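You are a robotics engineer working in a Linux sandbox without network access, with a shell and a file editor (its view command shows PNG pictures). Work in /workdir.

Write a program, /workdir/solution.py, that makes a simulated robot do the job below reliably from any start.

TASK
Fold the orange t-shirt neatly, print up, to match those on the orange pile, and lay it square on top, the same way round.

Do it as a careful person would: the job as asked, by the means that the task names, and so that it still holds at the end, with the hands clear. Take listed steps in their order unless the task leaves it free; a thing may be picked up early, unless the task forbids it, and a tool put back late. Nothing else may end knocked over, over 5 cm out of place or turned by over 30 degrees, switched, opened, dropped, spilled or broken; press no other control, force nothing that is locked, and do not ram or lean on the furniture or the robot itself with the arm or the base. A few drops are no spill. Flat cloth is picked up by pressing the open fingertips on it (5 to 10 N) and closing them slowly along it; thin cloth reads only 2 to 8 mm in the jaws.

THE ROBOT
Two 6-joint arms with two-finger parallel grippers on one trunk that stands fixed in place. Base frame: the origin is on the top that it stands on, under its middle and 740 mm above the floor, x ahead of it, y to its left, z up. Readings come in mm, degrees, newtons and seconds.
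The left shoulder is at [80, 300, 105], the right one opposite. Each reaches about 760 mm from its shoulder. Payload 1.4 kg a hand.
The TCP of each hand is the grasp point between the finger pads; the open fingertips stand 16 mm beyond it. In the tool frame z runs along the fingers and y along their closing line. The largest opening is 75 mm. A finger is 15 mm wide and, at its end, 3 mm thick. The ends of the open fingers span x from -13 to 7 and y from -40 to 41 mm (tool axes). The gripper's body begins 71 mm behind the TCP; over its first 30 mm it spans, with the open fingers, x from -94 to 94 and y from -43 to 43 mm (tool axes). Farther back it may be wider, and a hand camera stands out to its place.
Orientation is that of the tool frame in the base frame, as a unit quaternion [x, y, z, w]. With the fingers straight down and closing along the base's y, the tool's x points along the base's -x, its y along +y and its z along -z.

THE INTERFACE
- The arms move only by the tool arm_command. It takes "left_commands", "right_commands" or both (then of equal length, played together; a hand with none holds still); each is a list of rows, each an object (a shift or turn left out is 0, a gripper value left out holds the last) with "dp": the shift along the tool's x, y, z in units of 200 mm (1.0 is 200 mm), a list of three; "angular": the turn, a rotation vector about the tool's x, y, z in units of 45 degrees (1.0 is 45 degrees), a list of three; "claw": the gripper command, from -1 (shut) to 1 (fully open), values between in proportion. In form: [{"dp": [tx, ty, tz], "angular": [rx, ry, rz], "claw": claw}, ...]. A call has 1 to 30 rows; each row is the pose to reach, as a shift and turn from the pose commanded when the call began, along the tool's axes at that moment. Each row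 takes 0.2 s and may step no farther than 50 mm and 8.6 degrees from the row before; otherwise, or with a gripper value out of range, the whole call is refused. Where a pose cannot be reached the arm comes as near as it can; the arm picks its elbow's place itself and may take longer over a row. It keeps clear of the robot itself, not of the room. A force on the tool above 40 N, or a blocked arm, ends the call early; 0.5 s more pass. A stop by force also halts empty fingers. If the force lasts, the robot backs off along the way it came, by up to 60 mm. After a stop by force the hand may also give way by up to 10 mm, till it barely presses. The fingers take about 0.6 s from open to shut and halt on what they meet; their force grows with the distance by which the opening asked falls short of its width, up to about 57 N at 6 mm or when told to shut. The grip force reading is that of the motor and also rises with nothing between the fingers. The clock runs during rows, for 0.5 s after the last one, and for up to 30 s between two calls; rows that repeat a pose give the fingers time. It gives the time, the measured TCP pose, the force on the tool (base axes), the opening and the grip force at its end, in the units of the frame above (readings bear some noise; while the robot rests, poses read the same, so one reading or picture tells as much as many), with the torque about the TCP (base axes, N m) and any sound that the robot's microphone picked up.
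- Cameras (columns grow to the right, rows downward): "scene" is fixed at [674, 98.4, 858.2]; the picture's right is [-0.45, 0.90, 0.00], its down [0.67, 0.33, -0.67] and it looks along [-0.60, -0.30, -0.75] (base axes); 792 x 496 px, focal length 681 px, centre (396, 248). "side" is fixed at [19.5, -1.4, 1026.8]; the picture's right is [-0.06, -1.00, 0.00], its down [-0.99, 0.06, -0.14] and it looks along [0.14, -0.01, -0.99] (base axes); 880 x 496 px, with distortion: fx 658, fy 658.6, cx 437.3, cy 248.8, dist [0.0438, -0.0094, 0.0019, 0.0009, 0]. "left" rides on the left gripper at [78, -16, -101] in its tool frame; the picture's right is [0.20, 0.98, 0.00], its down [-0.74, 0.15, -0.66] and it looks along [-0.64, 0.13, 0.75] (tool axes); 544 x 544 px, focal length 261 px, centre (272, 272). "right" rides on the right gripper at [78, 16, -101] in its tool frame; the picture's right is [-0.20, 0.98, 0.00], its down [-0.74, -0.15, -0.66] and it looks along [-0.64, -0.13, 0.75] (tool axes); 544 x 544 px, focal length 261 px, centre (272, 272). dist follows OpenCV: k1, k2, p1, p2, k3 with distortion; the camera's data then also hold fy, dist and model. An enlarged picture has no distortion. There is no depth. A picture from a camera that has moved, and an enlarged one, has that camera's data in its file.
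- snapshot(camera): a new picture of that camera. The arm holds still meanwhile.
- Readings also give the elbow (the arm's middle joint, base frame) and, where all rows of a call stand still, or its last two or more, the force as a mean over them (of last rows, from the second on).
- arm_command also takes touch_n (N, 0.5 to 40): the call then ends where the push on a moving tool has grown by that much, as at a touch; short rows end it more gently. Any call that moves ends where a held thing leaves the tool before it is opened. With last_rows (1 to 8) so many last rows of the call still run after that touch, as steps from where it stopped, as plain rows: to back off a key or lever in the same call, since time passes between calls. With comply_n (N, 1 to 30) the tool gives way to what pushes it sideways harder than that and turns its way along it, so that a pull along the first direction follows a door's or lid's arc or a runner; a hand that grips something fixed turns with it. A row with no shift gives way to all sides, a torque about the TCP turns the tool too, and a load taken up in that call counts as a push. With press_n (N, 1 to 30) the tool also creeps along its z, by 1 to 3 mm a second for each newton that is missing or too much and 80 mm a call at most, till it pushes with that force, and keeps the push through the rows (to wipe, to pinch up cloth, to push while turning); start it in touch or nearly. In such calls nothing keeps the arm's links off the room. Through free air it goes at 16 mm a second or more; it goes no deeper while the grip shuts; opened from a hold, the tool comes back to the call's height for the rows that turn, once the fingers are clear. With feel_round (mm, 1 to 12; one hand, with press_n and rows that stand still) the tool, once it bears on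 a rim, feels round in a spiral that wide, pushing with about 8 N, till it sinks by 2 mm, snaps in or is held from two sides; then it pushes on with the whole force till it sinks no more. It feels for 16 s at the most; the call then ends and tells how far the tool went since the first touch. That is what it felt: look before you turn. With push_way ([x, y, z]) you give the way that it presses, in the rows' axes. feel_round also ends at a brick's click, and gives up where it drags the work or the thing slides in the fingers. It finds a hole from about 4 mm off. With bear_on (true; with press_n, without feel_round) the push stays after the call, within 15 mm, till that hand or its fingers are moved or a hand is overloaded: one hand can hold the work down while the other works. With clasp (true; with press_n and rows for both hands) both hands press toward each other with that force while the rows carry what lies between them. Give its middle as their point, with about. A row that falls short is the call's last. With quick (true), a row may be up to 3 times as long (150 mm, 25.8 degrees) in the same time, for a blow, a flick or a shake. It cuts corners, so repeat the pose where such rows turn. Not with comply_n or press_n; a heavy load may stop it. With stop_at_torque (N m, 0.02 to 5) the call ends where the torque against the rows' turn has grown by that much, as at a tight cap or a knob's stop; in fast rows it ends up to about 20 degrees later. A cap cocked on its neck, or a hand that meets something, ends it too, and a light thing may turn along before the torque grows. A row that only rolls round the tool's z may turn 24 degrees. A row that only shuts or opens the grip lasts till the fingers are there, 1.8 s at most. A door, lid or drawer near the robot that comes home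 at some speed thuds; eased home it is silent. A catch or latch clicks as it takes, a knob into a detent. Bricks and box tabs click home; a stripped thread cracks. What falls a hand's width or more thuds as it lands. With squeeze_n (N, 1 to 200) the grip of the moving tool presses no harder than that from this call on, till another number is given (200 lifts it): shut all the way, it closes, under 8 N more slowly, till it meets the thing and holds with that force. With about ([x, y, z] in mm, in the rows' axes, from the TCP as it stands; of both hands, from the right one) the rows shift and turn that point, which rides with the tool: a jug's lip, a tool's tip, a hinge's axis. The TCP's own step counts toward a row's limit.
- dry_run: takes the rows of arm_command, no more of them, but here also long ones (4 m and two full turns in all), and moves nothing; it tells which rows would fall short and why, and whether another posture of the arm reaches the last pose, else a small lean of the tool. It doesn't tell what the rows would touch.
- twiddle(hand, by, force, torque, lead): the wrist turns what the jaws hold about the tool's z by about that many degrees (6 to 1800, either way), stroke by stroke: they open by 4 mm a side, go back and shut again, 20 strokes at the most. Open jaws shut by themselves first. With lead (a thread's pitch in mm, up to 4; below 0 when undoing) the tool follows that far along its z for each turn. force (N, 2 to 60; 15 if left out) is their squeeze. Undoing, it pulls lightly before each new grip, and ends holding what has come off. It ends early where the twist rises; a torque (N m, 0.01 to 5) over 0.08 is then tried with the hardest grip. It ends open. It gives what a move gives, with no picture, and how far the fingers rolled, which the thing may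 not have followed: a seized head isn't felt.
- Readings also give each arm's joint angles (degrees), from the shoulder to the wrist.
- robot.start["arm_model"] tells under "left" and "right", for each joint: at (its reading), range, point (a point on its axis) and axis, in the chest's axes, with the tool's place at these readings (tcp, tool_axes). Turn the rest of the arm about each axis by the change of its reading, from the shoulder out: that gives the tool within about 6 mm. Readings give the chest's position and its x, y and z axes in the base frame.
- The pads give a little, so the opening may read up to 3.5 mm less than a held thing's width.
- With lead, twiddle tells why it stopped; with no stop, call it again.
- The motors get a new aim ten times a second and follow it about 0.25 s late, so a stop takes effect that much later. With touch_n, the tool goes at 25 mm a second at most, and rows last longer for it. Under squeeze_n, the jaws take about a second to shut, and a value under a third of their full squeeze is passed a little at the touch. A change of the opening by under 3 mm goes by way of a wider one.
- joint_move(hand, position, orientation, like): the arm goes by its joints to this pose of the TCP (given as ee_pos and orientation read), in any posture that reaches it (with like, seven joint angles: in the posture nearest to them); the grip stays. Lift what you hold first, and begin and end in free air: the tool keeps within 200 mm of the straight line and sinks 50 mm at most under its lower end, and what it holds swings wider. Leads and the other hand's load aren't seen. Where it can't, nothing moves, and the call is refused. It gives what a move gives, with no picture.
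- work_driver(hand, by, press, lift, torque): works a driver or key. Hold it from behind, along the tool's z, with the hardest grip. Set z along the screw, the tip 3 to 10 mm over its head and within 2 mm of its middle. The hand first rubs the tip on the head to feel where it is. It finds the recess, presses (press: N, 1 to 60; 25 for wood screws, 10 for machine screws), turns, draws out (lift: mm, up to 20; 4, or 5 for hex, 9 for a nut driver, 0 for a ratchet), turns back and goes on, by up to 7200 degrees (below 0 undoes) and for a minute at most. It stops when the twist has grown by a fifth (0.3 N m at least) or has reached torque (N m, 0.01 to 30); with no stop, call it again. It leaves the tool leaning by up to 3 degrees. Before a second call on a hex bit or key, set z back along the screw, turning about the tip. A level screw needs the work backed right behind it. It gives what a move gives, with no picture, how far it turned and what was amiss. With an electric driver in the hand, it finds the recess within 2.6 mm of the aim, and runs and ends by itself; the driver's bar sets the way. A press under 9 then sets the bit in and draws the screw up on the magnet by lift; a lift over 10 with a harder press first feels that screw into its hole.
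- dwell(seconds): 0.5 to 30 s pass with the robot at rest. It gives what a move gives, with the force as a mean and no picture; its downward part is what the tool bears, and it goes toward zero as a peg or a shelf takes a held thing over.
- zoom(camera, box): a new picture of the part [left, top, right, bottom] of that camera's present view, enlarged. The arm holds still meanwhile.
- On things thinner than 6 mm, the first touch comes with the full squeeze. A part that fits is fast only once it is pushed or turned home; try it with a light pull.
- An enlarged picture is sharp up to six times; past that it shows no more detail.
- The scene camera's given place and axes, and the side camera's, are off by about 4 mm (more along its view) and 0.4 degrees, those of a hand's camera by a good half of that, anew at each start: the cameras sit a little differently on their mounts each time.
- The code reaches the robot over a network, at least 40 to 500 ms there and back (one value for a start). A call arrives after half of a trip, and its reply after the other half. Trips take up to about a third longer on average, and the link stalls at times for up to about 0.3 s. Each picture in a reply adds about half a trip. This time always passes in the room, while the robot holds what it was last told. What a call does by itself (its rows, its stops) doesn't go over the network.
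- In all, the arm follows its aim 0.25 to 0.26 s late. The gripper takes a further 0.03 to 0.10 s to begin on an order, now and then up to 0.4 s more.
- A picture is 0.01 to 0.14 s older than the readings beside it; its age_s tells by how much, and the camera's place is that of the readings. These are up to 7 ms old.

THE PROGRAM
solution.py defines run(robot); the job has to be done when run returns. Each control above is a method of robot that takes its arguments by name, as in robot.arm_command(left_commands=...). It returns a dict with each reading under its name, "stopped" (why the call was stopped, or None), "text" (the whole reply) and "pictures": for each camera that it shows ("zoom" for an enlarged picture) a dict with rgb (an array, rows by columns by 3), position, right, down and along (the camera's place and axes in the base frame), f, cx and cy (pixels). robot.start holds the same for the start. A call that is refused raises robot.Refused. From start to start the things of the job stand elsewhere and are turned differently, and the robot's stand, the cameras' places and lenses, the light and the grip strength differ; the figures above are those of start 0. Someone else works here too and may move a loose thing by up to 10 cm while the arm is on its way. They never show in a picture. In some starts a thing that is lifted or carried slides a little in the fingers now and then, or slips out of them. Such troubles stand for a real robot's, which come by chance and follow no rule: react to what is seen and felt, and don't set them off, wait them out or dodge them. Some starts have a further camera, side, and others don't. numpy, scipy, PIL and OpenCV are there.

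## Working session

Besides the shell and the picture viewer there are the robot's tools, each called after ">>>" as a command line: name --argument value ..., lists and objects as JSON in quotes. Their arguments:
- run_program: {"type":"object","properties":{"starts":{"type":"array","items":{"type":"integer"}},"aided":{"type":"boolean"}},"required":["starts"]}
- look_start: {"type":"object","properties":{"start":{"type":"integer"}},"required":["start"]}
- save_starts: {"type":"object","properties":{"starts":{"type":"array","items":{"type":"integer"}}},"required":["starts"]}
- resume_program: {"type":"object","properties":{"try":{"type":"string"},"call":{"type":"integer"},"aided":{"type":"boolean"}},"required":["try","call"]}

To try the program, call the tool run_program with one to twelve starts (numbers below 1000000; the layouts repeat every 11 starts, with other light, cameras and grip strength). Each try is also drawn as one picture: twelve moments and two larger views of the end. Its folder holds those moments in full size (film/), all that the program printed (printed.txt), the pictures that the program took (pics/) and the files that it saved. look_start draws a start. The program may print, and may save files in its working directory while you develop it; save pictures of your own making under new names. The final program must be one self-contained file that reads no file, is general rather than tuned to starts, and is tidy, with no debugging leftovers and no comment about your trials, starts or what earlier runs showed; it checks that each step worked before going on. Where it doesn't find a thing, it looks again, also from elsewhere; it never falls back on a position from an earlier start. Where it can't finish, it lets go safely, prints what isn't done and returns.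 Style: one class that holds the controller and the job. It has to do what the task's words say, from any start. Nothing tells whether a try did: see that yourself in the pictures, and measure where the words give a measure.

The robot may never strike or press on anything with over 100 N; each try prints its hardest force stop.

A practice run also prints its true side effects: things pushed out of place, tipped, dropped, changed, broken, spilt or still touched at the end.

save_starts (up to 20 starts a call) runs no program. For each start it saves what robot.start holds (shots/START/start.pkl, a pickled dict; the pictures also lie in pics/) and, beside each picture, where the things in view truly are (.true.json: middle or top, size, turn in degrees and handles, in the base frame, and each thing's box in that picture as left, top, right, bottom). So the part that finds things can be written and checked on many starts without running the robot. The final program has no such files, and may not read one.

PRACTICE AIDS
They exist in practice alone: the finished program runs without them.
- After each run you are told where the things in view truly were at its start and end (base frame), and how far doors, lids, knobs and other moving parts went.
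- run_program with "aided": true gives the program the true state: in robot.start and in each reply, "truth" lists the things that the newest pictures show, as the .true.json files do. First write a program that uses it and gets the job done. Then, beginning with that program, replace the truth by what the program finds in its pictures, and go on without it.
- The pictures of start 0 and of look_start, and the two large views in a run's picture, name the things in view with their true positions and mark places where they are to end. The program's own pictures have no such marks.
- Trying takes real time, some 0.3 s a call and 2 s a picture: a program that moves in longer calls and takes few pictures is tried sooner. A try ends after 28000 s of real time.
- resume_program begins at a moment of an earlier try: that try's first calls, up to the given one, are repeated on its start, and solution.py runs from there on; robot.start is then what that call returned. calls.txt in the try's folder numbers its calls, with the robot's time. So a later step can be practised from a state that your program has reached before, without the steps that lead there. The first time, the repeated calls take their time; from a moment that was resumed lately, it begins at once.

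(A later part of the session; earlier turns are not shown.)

View /workdir/v/m.jpg

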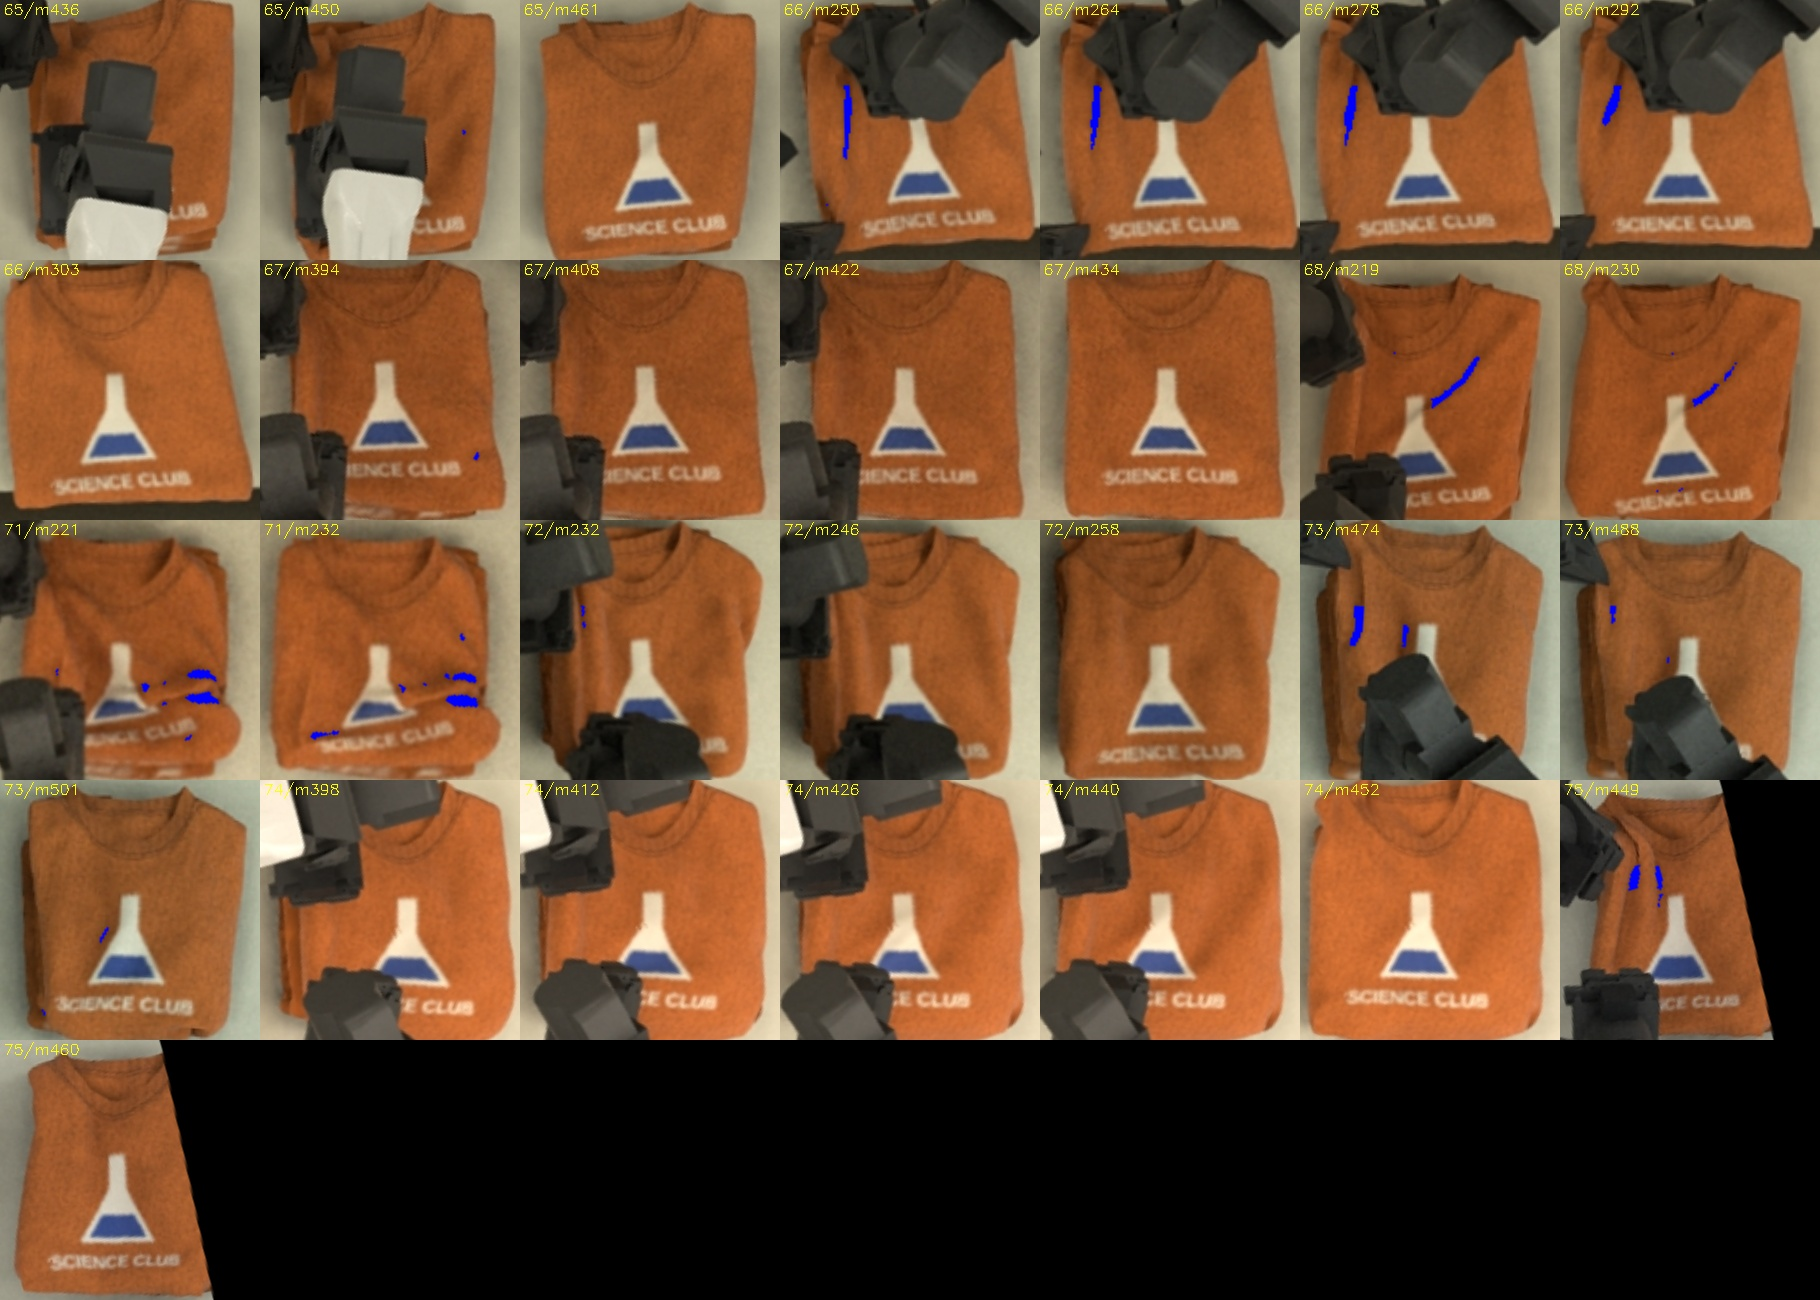

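```bash
cd /workdir; wc -l src/*.py; cat src/a_head.py; cat src/b_motion.py
```

```text
  149 src/a_head.py
  322 src/b_motion.py
  356 src/c_vision.py
  624 src/d_job.py
   92 src/z_dev.py
   97 src/z_exp.py
   15 src/z_push.py
 1655 total
"""Fold the orange t-shirt like those on its pile and lay it square on top.

Lengths are in mm and angles in degrees, in the robot's base frame.
"""
from contextlib import suppress
from itertools import product

import cv2
import numpy as np
from scipy import ndimage, optimize
from scipy.spatial.distance import cdist
from scipy.spatial.transform import Rotation, Slerp

HANDS = ('left', 'right')
SIDE = {'left': 1, 'right': -1}
OTHER = {'left': 'right', 'right': 'left'}
BASE = {hand: np.array([60., 300 * SIDE[hand], 105]) for hand in HANDS}
UP = np.array([0., 0, 1])
UPPER_ARM, FOREARM, WRIST, ELBOW_BEND = 264.1, 252.2, 74.2, 13.75
JOINT_LOW = np.array([-145, -84, 44, -85, -85, -115])
JOINT_HIGH = np.array([145, 114, 171, 85, 85, 115])
POSTS = [((10, 0, 30), (-240, 0, 930), 18), ((60, 300, 0), (60, 300, 105), 36), ((60, -300, 0), (60, -300, 105), 36)]
JAW = 45
NEIGHBOUR = 350, 285  # Away from the pile, the next work place begins so far aside and has things so high.

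# The top view: a map of the table with x upward and y to the left.
CELL = 2.
MAP_X, MAP_Y = np.meshgrid(np.arange(680, -200, -CELL), np.arange(860, -860, -CELL), indexing='ij')

# Half the shirt's pattern, as (across from its middle, down from the top of the collar).
COLLAR, SHOULDER, SLEEVE_TIP, CUFF, ARMPIT, HEM = map(np.array, (
    (52., 0), (148., 45), (260., 135), (199., 218), (166., 196), (166., 474)))
PATTERN = np.array([(0, 13), (30, 10), COLLAR, (60, 12), SHOULDER, (206, 85),
                    SLEEVE_TIP, CUFF, ARMPIT, HEM, (0, HEM[1])])
FOLDED_WIDTH, FOLDED_LENGTH = 215., 244.
MIDDLE, SIDE_FOLD = 227., 97.  # Where it is folded: down from the collar, and across from its middle.
GATHERED = 17.  # The cloth that a pinch takes up from each side.
TWO_LAYERS, FOUR_LAYERS = 2.65, 3.9  # The least that the jaws read on them.

# The fingertips' ways in laying the shirt down, as (distance from where they end, height).
HEM_UP = [(385, 130), (305, 205), (210, 247), (160, 215), (103, 158), (47, 92), (0, 36)]
HALVING = [(265, 300), (265, 245), (195, 215), (125, 162), (58, 92), (0, 32)]
ASIDE = [(150, 385), (165, 350), (205, 305), (215, 262), (150, 200), (85, 135), (30, 72), (0, 24)]
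STACKING = [(10, 385), (12, 345), (84, 300), (143, 252), (173, 200), (118, 152), (55, 108), (12, 52), (0, 24)]
LETTING_GO = [(-20, 24), (-45, 42)]  # The inner finger tips the pinched ridge over outwards.

ENOUGH = 12, 15, 19, np.inf  # The misfit on the pile that will do, lay by lay.
PATIENCE = 1000  # After so many seconds the folding is not begun anew.

FLASK_DOWN, TEXT_DOWN = 163., 201.  # The print on the pattern: the blue in its flask, and its line of text.
FLASK = np.array([-73., 5])  # The blue of the print on a shirt of the pile, as (towards the collar, left).
PILE_TOP, EDGE_HEIGHT, PACKET_TOP = 41., 52., 68.  # Heights of the pile, and of the rim and top of a shirt on it.


def wrap(angle, period=360):
    return (angle + period / 2) % period - period / 2


def unit(vector):
    return vector / max(np.linalg.norm(vector), 1e-9)


def heading(vector):
    return np.degrees(np.arctan2(vector[..., 1], vector[..., 0]))


def towards(angle):
    return np.stack([np.cos(np.radians(angle)), np.sin(np.radians(angle))], -1)


def resample(line, step):
    """Points at even steps along a polyline."""
    along = np.r_[0, np.cumsum(np.linalg.norm(np.diff(line, axis=0), axis=1))]
    at = np.arange(0, along[-1], step)
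    return np.stack([np.interp(at, along, line[:, k]) for k in range(line.shape[1])], 1)


def tool_axes(yaw, lean):
    """Tool frames: fingers down, back of the hand to `yaw`, then tipped towards the vector `lean`."""
    yaw, lean = np.radians(yaw), np.radians(lean)
    tip = Rotation.from_rotvec(np.c_[lean[:, 1], -lean[:, 0], 0 * yaw])
    return (tip * Rotation.from_rotvec(yaw[:, None] * UP)).as_matrix() @ np.diag([-1., 1, -1])


def solve_arm(hand, at, axes):
    """For tool poses: whether the joints allow each, and balls (x, y, z, radius) that cover the arm."""
    def dot(a, b):
        return (a * b).sum(-1)

    def on_tool(*point):
        return at + axes @ np.array(point, float)

    wrist = on_tool(-44, 0, -166)
    swing = heading(wrist - BASE[hand])
    out = np.c_[towards(swing), 0 * swing]
    across = np.cross(UP, out)
    fingers = axes[:, :, 2]
    pitch = np.arctan2(dot(fingers, out), -fingers[:, 2])
    front = out * np.cos(pitch)[:, None] + UP * np.sin(pitch)[:, None]
    knuckle = wrist + WRIST * np.cross(front, across)
    shoulder = BASE[hand] + 20 * out
    far, high = dot(knuckle - shoulder, out), (knuckle - shoulder)[:, 2]
    cosine = (far ** 2 + high ** 2 - UPPER_ARM ** 2 - FOREARM ** 2) / (2 * UPPER_ARM * FOREARM)
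    bend = np.arccos(np.clip(cosine, -1, 1))
    lift = np.arctan2(far, high) - np.arctan2(FOREARM * np.sin(bend), UPPER_ARM + FOREARM * np.cos(bend))
    roll = np.arctan2(dot(np.cross(-front, axes[:, :, 0]), fingers), dot(-front, axes[:, :, 0]))
    joints = np.c_[swing, np.degrees(lift), np.degrees(bend) + ELBOW_BEND,
                   wrap(180 - np.degrees(pitch + lift + bend) - ELBOW_BEND),
                   np.degrees(np.arcsin(np.clip(dot(fingers, across), -1, 1))), np.degrees(roll)]
    allowed = ((joints > JOINT_LOW) & (joints < JOINT_HIGH)).all(1)
    elbow = shoulder + UPPER_ARM * (out * np.sin(lift)[:, None] + UP * np.cos(lift)[:, None])
    parts = [(shoulder, elbow, 5, 42), (elbow, knuckle, 6, 42), (wrist, wrist + 75 * front, 2, 35),
             (wrist, on_tool(-44, 0, -105), 2, 36),
             (on_tool(-75, -28, -80), on_tool(-75, 28, -80), 2, 22),
             (on_tool(-10, -28, -65), on_tool(-10, 28, -65), 2, 22),
             (on_tool(25, 0, -110), on_tool(80, -16 * SIDE[hand], -101), 2, 20),
             (on_tool(-12, 0, -25), on_tool(-3, 0, 5), 2, 18)]
    balls = [np.c_[a + (b - a) * k, np.full(len(at), radius)]
             for a, b, count, radius in parts for k in np.linspace(0, 1, count)]
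    return allowed, np.stack(balls, 1)


def arm_gaps(left, right):
    """The gap between the arms for each pairing of their postures, given as balls."""
    gaps = cdist(left[..., :3].reshape(-1, 3), right[..., :3].reshape(-1, 3))
    gaps -= left[..., 3].reshape(-1, 1)
    gaps -= right[..., 3].ravel()
    return gaps.reshape(left.shape[:2] + right.shape[:2]).min((1, 3))


class ShirtFolder:
    """The arms' controller, the cameras' reading and the job."""

    def __init__(self, robot):
        self.robot = robot
        self.state = robot.start
        self.cameras = [name for name in ('side', 'scene') if name in robot.start['pictures']]
        self.sent, self.aim = {}, {hand: np.full(7, 75.) for hand in HANDS}
        self.adopt_readings()
        self.wall = self.edge = self.limit = np.inf
        self.hem_side = self.pile_side = -1
        self.rest_joints = {hand: robot.start[hand + '_joint angles'] for hand in HANDS}
        self.home = self.pile = None
        self.top, self.offset = PILE_TOP, np.zeros(3)  # The pile's height, and the pose of its top print on it.
        self.unsure = False  # Whether the pile may have moved since it was last seen.
        self.floors = []  # The heights at which the fingertips have felt the table.
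        self.face_up = True  # How the shirt lay when it was last spread out.
        self.lower = {True: 0., False: 0.}  # For each way up, how much lower than usual to fold it.

    # ------------------------------------------------------------------ moving

    def pose(self, hand):
        return (np.array(self.state[hand + '_ee_pos'], float),
                Rotation.from_quat(self.state[hand + '_orientation']).as_matrix())

    def free(self, hand, at, axes, slack=0):
        """Which tool poses are in reach and clear of the wall, the table, the next work place, the pole and the arm."""
        allowed, balls = solve_arm(hand, at, axes)
        x, y, z, radius = np.moveaxis(balls, -1, 0)
        foot = np.sqrt((x - BASE[hand][0]) ** 2 + (y - BASE[hand][1]) ** 2 + np.maximum(z - 150, 0) ** 2) - radius
        camera = np.linalg.norm(balls[:, :5, :3] - balls[:, -3:-2, :3], axis=2) - radius[:, :5] - radius[:, -3:-2]
        astray = (radius - self.pile_side * y > NEIGHBOUR[0] + slack) & (z - radius < NEIGHBOUR[1] - slack) & (np.abs(x - 150) + radius > 110)
        return (allowed & ~astray[:, 5:].any(1) & ((x + radius).max(1) < self.wall - 14) & ((np.hypot(x, y) - radius).min(1) > 32)
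                & (foot[:, -8:].min(1) > 64) & (camera.min(1) > 20)
                & ((z - radius)[:, :-2].min(1) > np.minimum(at[:, 2] - 10, 12)))

    def postures(self, hand, aims):
        """Tool frames for aims (x, y, z, yaw, lean x, lean y), each tipped no more than it must be."""
        tips = np.r_[np.arange(0, 130, 1.5), np.arange(-1.5, -40, -1.5)]
        every = np.repeat(aims, len(tips), 0)
        lean = every[:, 4:6] + np.tile(tips, len(aims))[:, None] * towards(heading(every[:, :3] - BASE[hand]))
        axes = tool_axes(every[:, 3], lean)
        for slack in (18, 34):
            good = self.free(hand, every[:, :3], axes, slack).reshape(len(aims), -1)
            if good.any(1).all():
                least = np.argmin(np.where(good, np.abs(tips), np.inf), 1)
                return axes.reshape(len(aims), -1, 3, 3)[np.arange(len(aims)), least]
        raise RuntimeError(f'the {hand} hand cannot reach {np.round(aims[np.argmin(good.any(1))])}')

    def plan(self, legs, step=48, turn=8.3, floor=-np.inf):
        """Poses, row by row, for straight legs. A leg gives each hand its new at, yaw, lean or jaw.

        Under `floor` a hand only presses, and keeps the posture that it has there.
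        """
        hands = [hand for hand in HANDS if any(hand in leg for leg in legs)]
        aim = {hand: self.aim[hand] for hand in hands}
        path = {hand: [(*self.sent[hand], 0)] for hand in hands}
        knots = np.linspace(0, 1, 13)
        for leg in legs:
            lines, cost = {}, np.zeros(len(knots) - 1)
            for hand in hands:
                goal, end = leg.get(hand, {}), aim[hand].copy()
                end[:3] = goal.get('at', end[:3] + goal.get('by', 0))
                end[3] = goal.get('yaw', end[3])
                end[4:6] = goal.get('lean', end[4:6])
                end[6] = goal.get('jaw', end[6])
                aims = aim[hand] + knots[:, None] * (end - aim[hand])
                cost = np.maximum(cost, np.linalg.norm(aims[1, :3] - aims[0, :3]) / leg.get('step', step))
                aims[:, 2] = np.maximum(aims[:, 2], floor)
                frames = Rotation.from_matrix([path[hand][-1][1], *self.postures(hand, aims[1:])])
                cost = np.maximum(cost, np.degrees((frames[:-1].inv() * frames[1:]).magnitude()) / turn)
                lines[hand] = aim[hand], end, Slerp(knots, frames)
                aim[hand] = end
            spent = np.r_[0, np.cumsum(cost + 1e-6)]
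            count = max(int(np.ceil(spent[-1] - 1e-3)), leg.get('rows', 1))
            for share in np.interp(np.arange(1, count + 1) / count * spent[-1], spent, knots):
                for hand, (begin, end, frames) in lines.items():
                    now = begin + share * (end - begin)
                    path[hand].append((now[:3], frames(share).as_matrix(), now[6] if leg.get('slowly') else end[6]))
        return {hand: rows[1:] for hand, rows in path.items()}, aim

    def commands(self, path):
        """Poses as rows relative to the poses last commanded."""
        rows = {}
        for hand, poses in path.items():
            at, axes = self.sent[hand]
            rows[hand + '_commands'] = [
                {'dp': (axes.T @ (to - at) / 200).tolist(),
                 'angular': (np.degrees(Rotation.from_matrix(axes.T @ frame).as_rotvec()) / 45).tolist(),
                 'claw': float(jaw / 37.5 - 1)} for to, frame, jaw in poses]
        return rows

    def move(self, *legs, quick=False, floor=-np.inf):
        """Play the legs; raises RuntimeError where the arms did not get to the end."""
        path, aim = self.plan(legs, 140, 25) if quick else self.plan(legs, floor=floor)
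        for first in range(0, len(next(iter(path.values()))), 30):
            part = {hand: poses[first:first + 30] for hand, poses in path.items()}
            self.state = self.robot.arm_command(**self.commands(part), **({'quick': True} if quick else {}))
            self.sent.update({hand: poses[-1][:2] for hand, poses in part.items()})
            lag = max(np.linalg.norm(self.lag(hand)) for hand in part)
            if self.state['stopped'] or 'out of reach' in self.state['text'] or lag > 60:
                self.adopt_readings(part)
                raise RuntimeError(f"a move ended early ({self.state['stopped'] or 'it fell short'})")
        self.aim.update(aim)

    def lag(self, hand):
        """How far the soft arm has stayed behind its command."""
        return self.sent[hand][0] - self.pose(hand)[0]

    def adopt_readings(self, hands=HANDS):
        """Take the measured poses for the commanded ones, as after a stop."""
        for hand in hands:
            at, axes = self.sent[hand] = self.pose(hand)
            lean = np.degrees(np.arccos(np.clip(-axes[2, 2], -1, 1))) * unit(axes[:2, 2])
            back = tool_axes(np.zeros(1), lean[None])[0].T @ axes[:, 0]
            outward = self.outward(hand, at)
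            yaw = outward + wrap(-heading(back) - outward)
            self.aim[hand] = np.r_[at, yaw, lean, self.aim[hand][6]]

    def passable(self, *legs):
        """Whether the arms could play these legs without meeting each other."""
        try:
            path, _ = self.plan(legs)
        except RuntimeError:
            return False
        rows = len(next(iter(path.values())))
        some = np.unique(np.linspace(0, rows - 1, 30).round().astype(int))
        path = {hand: [poses[k] for k in some] for hand, poses in path.items()}
        poses = ([self.sent[hand]] + path.get(hand, [self.sent[hand]] * len(some)) for hand in HANDS)
        gaps = np.diag(arm_gaps(*(solve_arm(hand, *(np.array([pose[k] for pose in rows]) for k in (0, 1)))[1]
                                  for hand, rows in zip(HANDS, poses))))
        return (gaps.min() > min(gaps[0], gaps[-1], 50) - 18
                and 'short' not in self.robot.dry_run(**self.commands(path))['text'])

    @staticmethod
    def outward(hand, at):
        return heading(np.asarray(at[:2]) - BASE[hand][:2])

    @staticmethod
    def ahead(at):
        """The place, or one before it from where a hand gets round its own foot."""
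        return np.maximum(at, [240, -np.inf, 0])

    def resting(self, hand):
        """A place from where the arm hides little of the table."""
        at = [320, 345 * SIDE[hand], 360]
        return {'at': at, 'yaw': self.outward(hand, at), 'lean': 0, 'jaw': JAW}

    def swing(self, hand, goal):
        """Take one hand round its own foot to a goal, at the greater of the two heights."""
        here, there = self.aim[hand], np.r_[goal['at'], goal['yaw'], np.zeros(2) + goal['lean']]
        half = (here[:6] + there) / 2
        out = half[:2] - BASE[hand][:2]
        via = np.r_[BASE[hand][:2] + max(np.linalg.norm(out), 270) * unit(out), max(here[2], there[2])]
        self.move({hand: {'at': via, 'yaw': self.rolled(hand, via, half[3]), 'lean': half[4:]}}, {hand: goal})

    def travel(self, *legs):
        """Play the legs with the hands together or in turn, whichever keeps them apart; false where neither does."""
        in_turn = [[{hand: leg[hand]} for leg in legs] for hand in legs[0]]
        orders = (in_turn, in_turn[::-1])
        for way in (legs, *(sum(order, []) for order in orders), *(sum(zip(*order), ()) for order in orders)):
            if self.passable(*way):
                self.move(*way)
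                return True
        return False

    def release(self, hands=HANDS, rest=True):
        """Open the fingers, draw them up out of the cloth and go to rest."""
        self.move({**{hand: {'by': UP, 'jaw': JAW} for hand in hands}, 'rows': 3}, {hand: {'by': 55 * UP} for hand in hands})
        legs = [{hand: {'at': self.ahead(self.aim[hand][:3] + 50 * UP)} for hand in hands}]
        if rest:
            ways = {hand: [max(self.aim[hand][0], 270), max(SIDE[hand] * self.aim[hand][1], 130) * SIDE[hand], 280]
                    for hand in hands}
            legs += [{hand: {'at': at, 'yaw': self.rolled(hand, at, self.aim[hand][3], 90), 'lean': 0} for hand, at in ways.items()},
                     {hand: self.resting(hand) for hand in hands}]
        if not self.travel(*legs) or rest and max(np.linalg.norm(self.lag(hand)) for hand in hands) > 15:
            self.recover()

    def recover(self):
        """Set down what is held, open both hands and bring them to rest by their joints."""
        def attempt(*legs):
            with suppress(RuntimeError, self.robot.Refused):
                self.move(*legs)

        holding = [hand for hand in HANDS if self.holds(hand) and self.aim[hand][2] > 150]
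        if holding:
            attempt(*({hand: {'at': [320, 120 * SIDE[hand], z], 'yaw': -35 * SIDE[hand], 'lean': 0} for hand in holding}
                      for z in (max(self.aim[hand][2] for hand in holding), 130)))
        waiting = sorted(HANDS, key=lambda hand: -SIDE[hand] * self.aim[hand][1])
        for back in (0, 50, 100):
            for hand in waiting:
                self.aim[hand][6] = JAW
                self.state = self.robot.arm_command(**self.commands({hand: [(*self.sent[hand], JAW)] * 3}))
                aside = back * np.r_[unit(np.array(self.resting(hand)['at'][:2]) - self.aim[hand][:2]), 0]
                attempt({hand: {'by': aside + max(200 - self.aim[hand][2], 0) * UP}})
            waiting = [hand for hand in waiting if not self.swing_home(hand)]
        if waiting:
            raise RuntimeError('an arm is stuck')

    def swing_home(self, hand):
        """Bring a hand to rest by its joints; false where it did not get there."""
        rest = self.resting(hand)
        aim = np.r_[rest['at'], rest['yaw'], 0, 0, JAW]
        axes = self.postures(hand, aim[None])[0]
        try:
            self.state = self.robot.joint_move(hand=hand, position=rest['at'], like=self.rest_joints[hand],
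                                               orientation=Rotation.from_matrix(axes).as_quat().tolist())
        except self.robot.Refused:
            return False
        self.aim[hand], self.sent[hand] = aim, (aim[:3], axes)
        if np.linalg.norm(self.lag(hand)) > 30:
            self.adopt_readings([hand])
            return False
        return True

    # ---------------------------------------------------------------- pinching

    def pinch_poses(self, hand, spot, inward, height=0, play=25, jaw=JAW, backs=(180, 0)):
        """Ways to set both fingertips at `spot`, closing across the direction `inward`, as (cost, goal)."""
        back, skew, tip = (grid.ravel() for grid in np.meshgrid(
            backs, play * np.arange(-2.4, 2.5, .4), np.arange(-25, 41, 5.), indexing='ij'))
        outward = self.outward(hand, spot)
        yaw = outward + wrap(inward + back + skew - outward)
        lean = tip[:, None] * towards(yaw)
        axes = tool_axes(yaw, lean)
        at = np.r_[spot, height] - 16 * axes[:, :, 2] * [1, 1, 0]
        good = self.free(hand, at + 5 * UP, axes) & self.free(hand, at + 85 * UP, axes) & (np.abs(yaw - outward) < 110)
        cost = (skew / play) ** 2 + (tip / 25) ** 2 + ((yaw - outward) / 110) ** 2
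        return [(cost[k], {'at': at[k] + 70 * UP, 'yaw': yaw[k], 'lean': lean[k], 'jaw': jaw}) for k in np.flatnonzero(good)]

    def best_pair(self, ways, drops=(0,)):
        """From the hands' (cost, goal) lists, the cheapest goals that keep the arms apart: (cost, goals)."""
        ways = {hand: sorted(options, key=lambda way: way[0])[:150] for hand, options in ways.items()}
        if not all(ways.values()):
            return np.inf, None

        def balls(hand, drop):
            if hand not in ways:
                return solve_arm(hand, *(part[None] for part in self.sent[hand]))[1]
            at, yaw, lean = (np.array([goal[key] for _, goal in ways[hand]]) for key in ('at', 'yaw', 'lean'))
            return solve_arm(hand, at - drop * UP, tool_axes(yaw, lean))[1]

        gaps = np.min([arm_gaps(balls('left', drop), balls('right', drop)) for drop in drops], 0)
        costs = np.add.outer(*([cost for cost, _ in ways.get(hand, [(0, None)])] for hand in HANDS))
        costs = costs + np.exp((48 - gaps) / 12)
        best = np.unravel_index(np.argmin(costs), costs.shape)
        return costs[best], {hand: ways[hand][k][1] for hand, k in zip(HANDS, best) if hand in ways}

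    def keep_apart(self, stops):
        """Legs through stops of {hand: (place of the pinch, yaw)}, with the hands turned and tipped to stay apart."""
        change = np.array(list(product((-10, 0, 10), *[(-35, -21, -12, -5, 0, 5, 12, 21, 35)] * 2)))
        last, legs = {hand: np.r_[0, self.aim[hand][4:6]] for hand in HANDS}, []
        for stop in stops:
            ways = {}
            for hand, (tip, yaw) in stop.items():
                new = last[hand] + change
                axes = tool_axes(yaw + new[:, 0], new[:, 1:])
                at = tip - 12 * axes[:, :, 2]
                cost = (change ** 2).sum(1) / 900 + (new ** 2) @ [1 / 400, 1 / 3600, 1 / 3600]
                ways[hand] = [(cost[k], {'at': at[k], 'yaw': yaw + new[k, 0], 'lean': new[k, 1:]})
                              for k in np.flatnonzero(self.free(hand, at, axes))]
            goals = self.best_pair(ways)[1]
            if not goals:
                raise RuntimeError('the arms cannot pass each other')
            last = {hand: np.r_[goal['yaw'] - stop[hand][1], goal['lean']] for hand, goal in goals.items()}
            legs.append(goals)
        return legs

    def hover(self, goals):
        """Bring open hands to their goals from above, or from farther apart; false where there is no way."""
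        middle = np.mean([goal['at'] for goal in goals.values()], 0)
        ways = [{hand: self.ahead(goal['at'] + 40 * UP) for hand, goal in goals.items()}]
        ways += [{hand: goal['at'] + up * UP + apart * unit(goal['at'] - middle) for hand, goal in goals.items()}
                 for up, apart in ((40, 0), (30, 25), (80, 25), (80, 60))]
        return any(self.travel({hand: {**goal, 'at': way[hand]} for hand, goal in goals.items()}, goals) for way in ways)

    def pinch(self, goals, height=0, lift=45):
        """From their goals, press the open fingertips on the cloth, close them slowly along it and lift a little."""
        depths = {hand: min((np.sum((goal['at'] - BASE[hand])[:2] ** 2) + 230 ** 2) / 1e4, 38) for hand, goal in goals.items()}

        def above(rise, pressing, **more):
            return {hand: {'at': np.r_[goal['at'][:2], height + 20 + rise - pressing * depths[hand]], **more}
                    for hand, goal in goals.items()}

        closing = above(1.6, 1), {**above(.6, 1, jaw=0), 'rows': 5, 'slowly': True}
        lifting = {**above(0, 1, jaw=0), 'rows': 3}, above(5, 0), {**above(lift, 0), 'step': 30}
        legs = above(22, 0), {**above(2, 1), 'step': 12}, *closing, *lifting
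        for tries_left in (2, 1, 0):
            try:
                return self.move(*legs, floor=height + 16)
            except RuntimeError:
                if not tries_left or not self.state['stopped']:
                    raise
                legs = lifting if 'held thing' in self.state['stopped'] else ({**above(2, 1), 'step': 4}, *closing, *lifting)

    def holds(self, hand):
        return self.aim[hand][6] < 10 and self.state[hand + '_grip_width'] > .8

    def pinch_any(self, *choices, height=0, lift=45, least=None, view=None, **options):
        """Pinch by the best of some choices of {hand: (spot, inward)}; gives {hand: (its error of aim, jaw)}, or None.

        With a view of the shirt, each hand corrects its aim by its own camera.
        A hand whose jaws read under its `least` has missed the lower layers and pinches again, wider;
        one that has missed a tip pinches farther in.
        """
        def best_goals(grips):
            return self.best_pair({hand: self.pinch_poses(hand, *grip, height, **options) for hand, grip in grips.items()},
                                  (-15, 65))

        found = [(*best_goals(grips), grips) for grips in choices]
        found.sort(key=lambda way: way[0] - sum(SIDE[hand] * spot[1] for hand, (spot, _) in way[2].items()) / 100)
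        for cost, goals, grips in found:
            if cost < 30 and self.hover(goals):
                errors = dict.fromkeys(goals, np.zeros(2))
                if view:
                    seen = {hand: self.aim_error(hand, view, spot) for hand, (spot, _) in grips.items()}
                    cost, better = best_goals({hand: (spot - seen[hand], inward) for hand, (spot, inward) in grips.items()})
                    if cost < 30 and self.travel(better):
                        goals, errors = better, seen
                self.pinch(goals, height, lift)
                for _ in range(3 if least else 2):
                    thin = {hand: goal for hand, goal in goals.items()
                            if not self.holds(hand) or least and self.state[hand + '_grip_width'] < least[hand]}
                    for hand, goal in thin.items():
                        goal['jaw'] += 8
                        goal['at'] = goal['at'] + np.r_[(0 if least else 10) * towards(grips[hand][1]), 0]
                    if thin:
                        self.move({hand: {'by': (10 - lift) * UP} for hand in thin},
                                  {**{hand: {'jaw': goal['jaw']} for hand, goal in thin.items()}, 'rows': 3}, thin)
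                        self.pinch(thin, height, lift)
                if all(map(self.holds, goals)):
                    return {hand: (errors[hand], goal['jaw']) for hand, goal in goals.items()}
                self.release(list(goals))
                break
        return None

    def rolled(self, hand, at, yaw, most=103):
        """The yaw nearest to the one asked that the wrist allows here."""
        outward = self.outward(hand, at)
        return np.clip(yaw, outward - most, outward + most)
```

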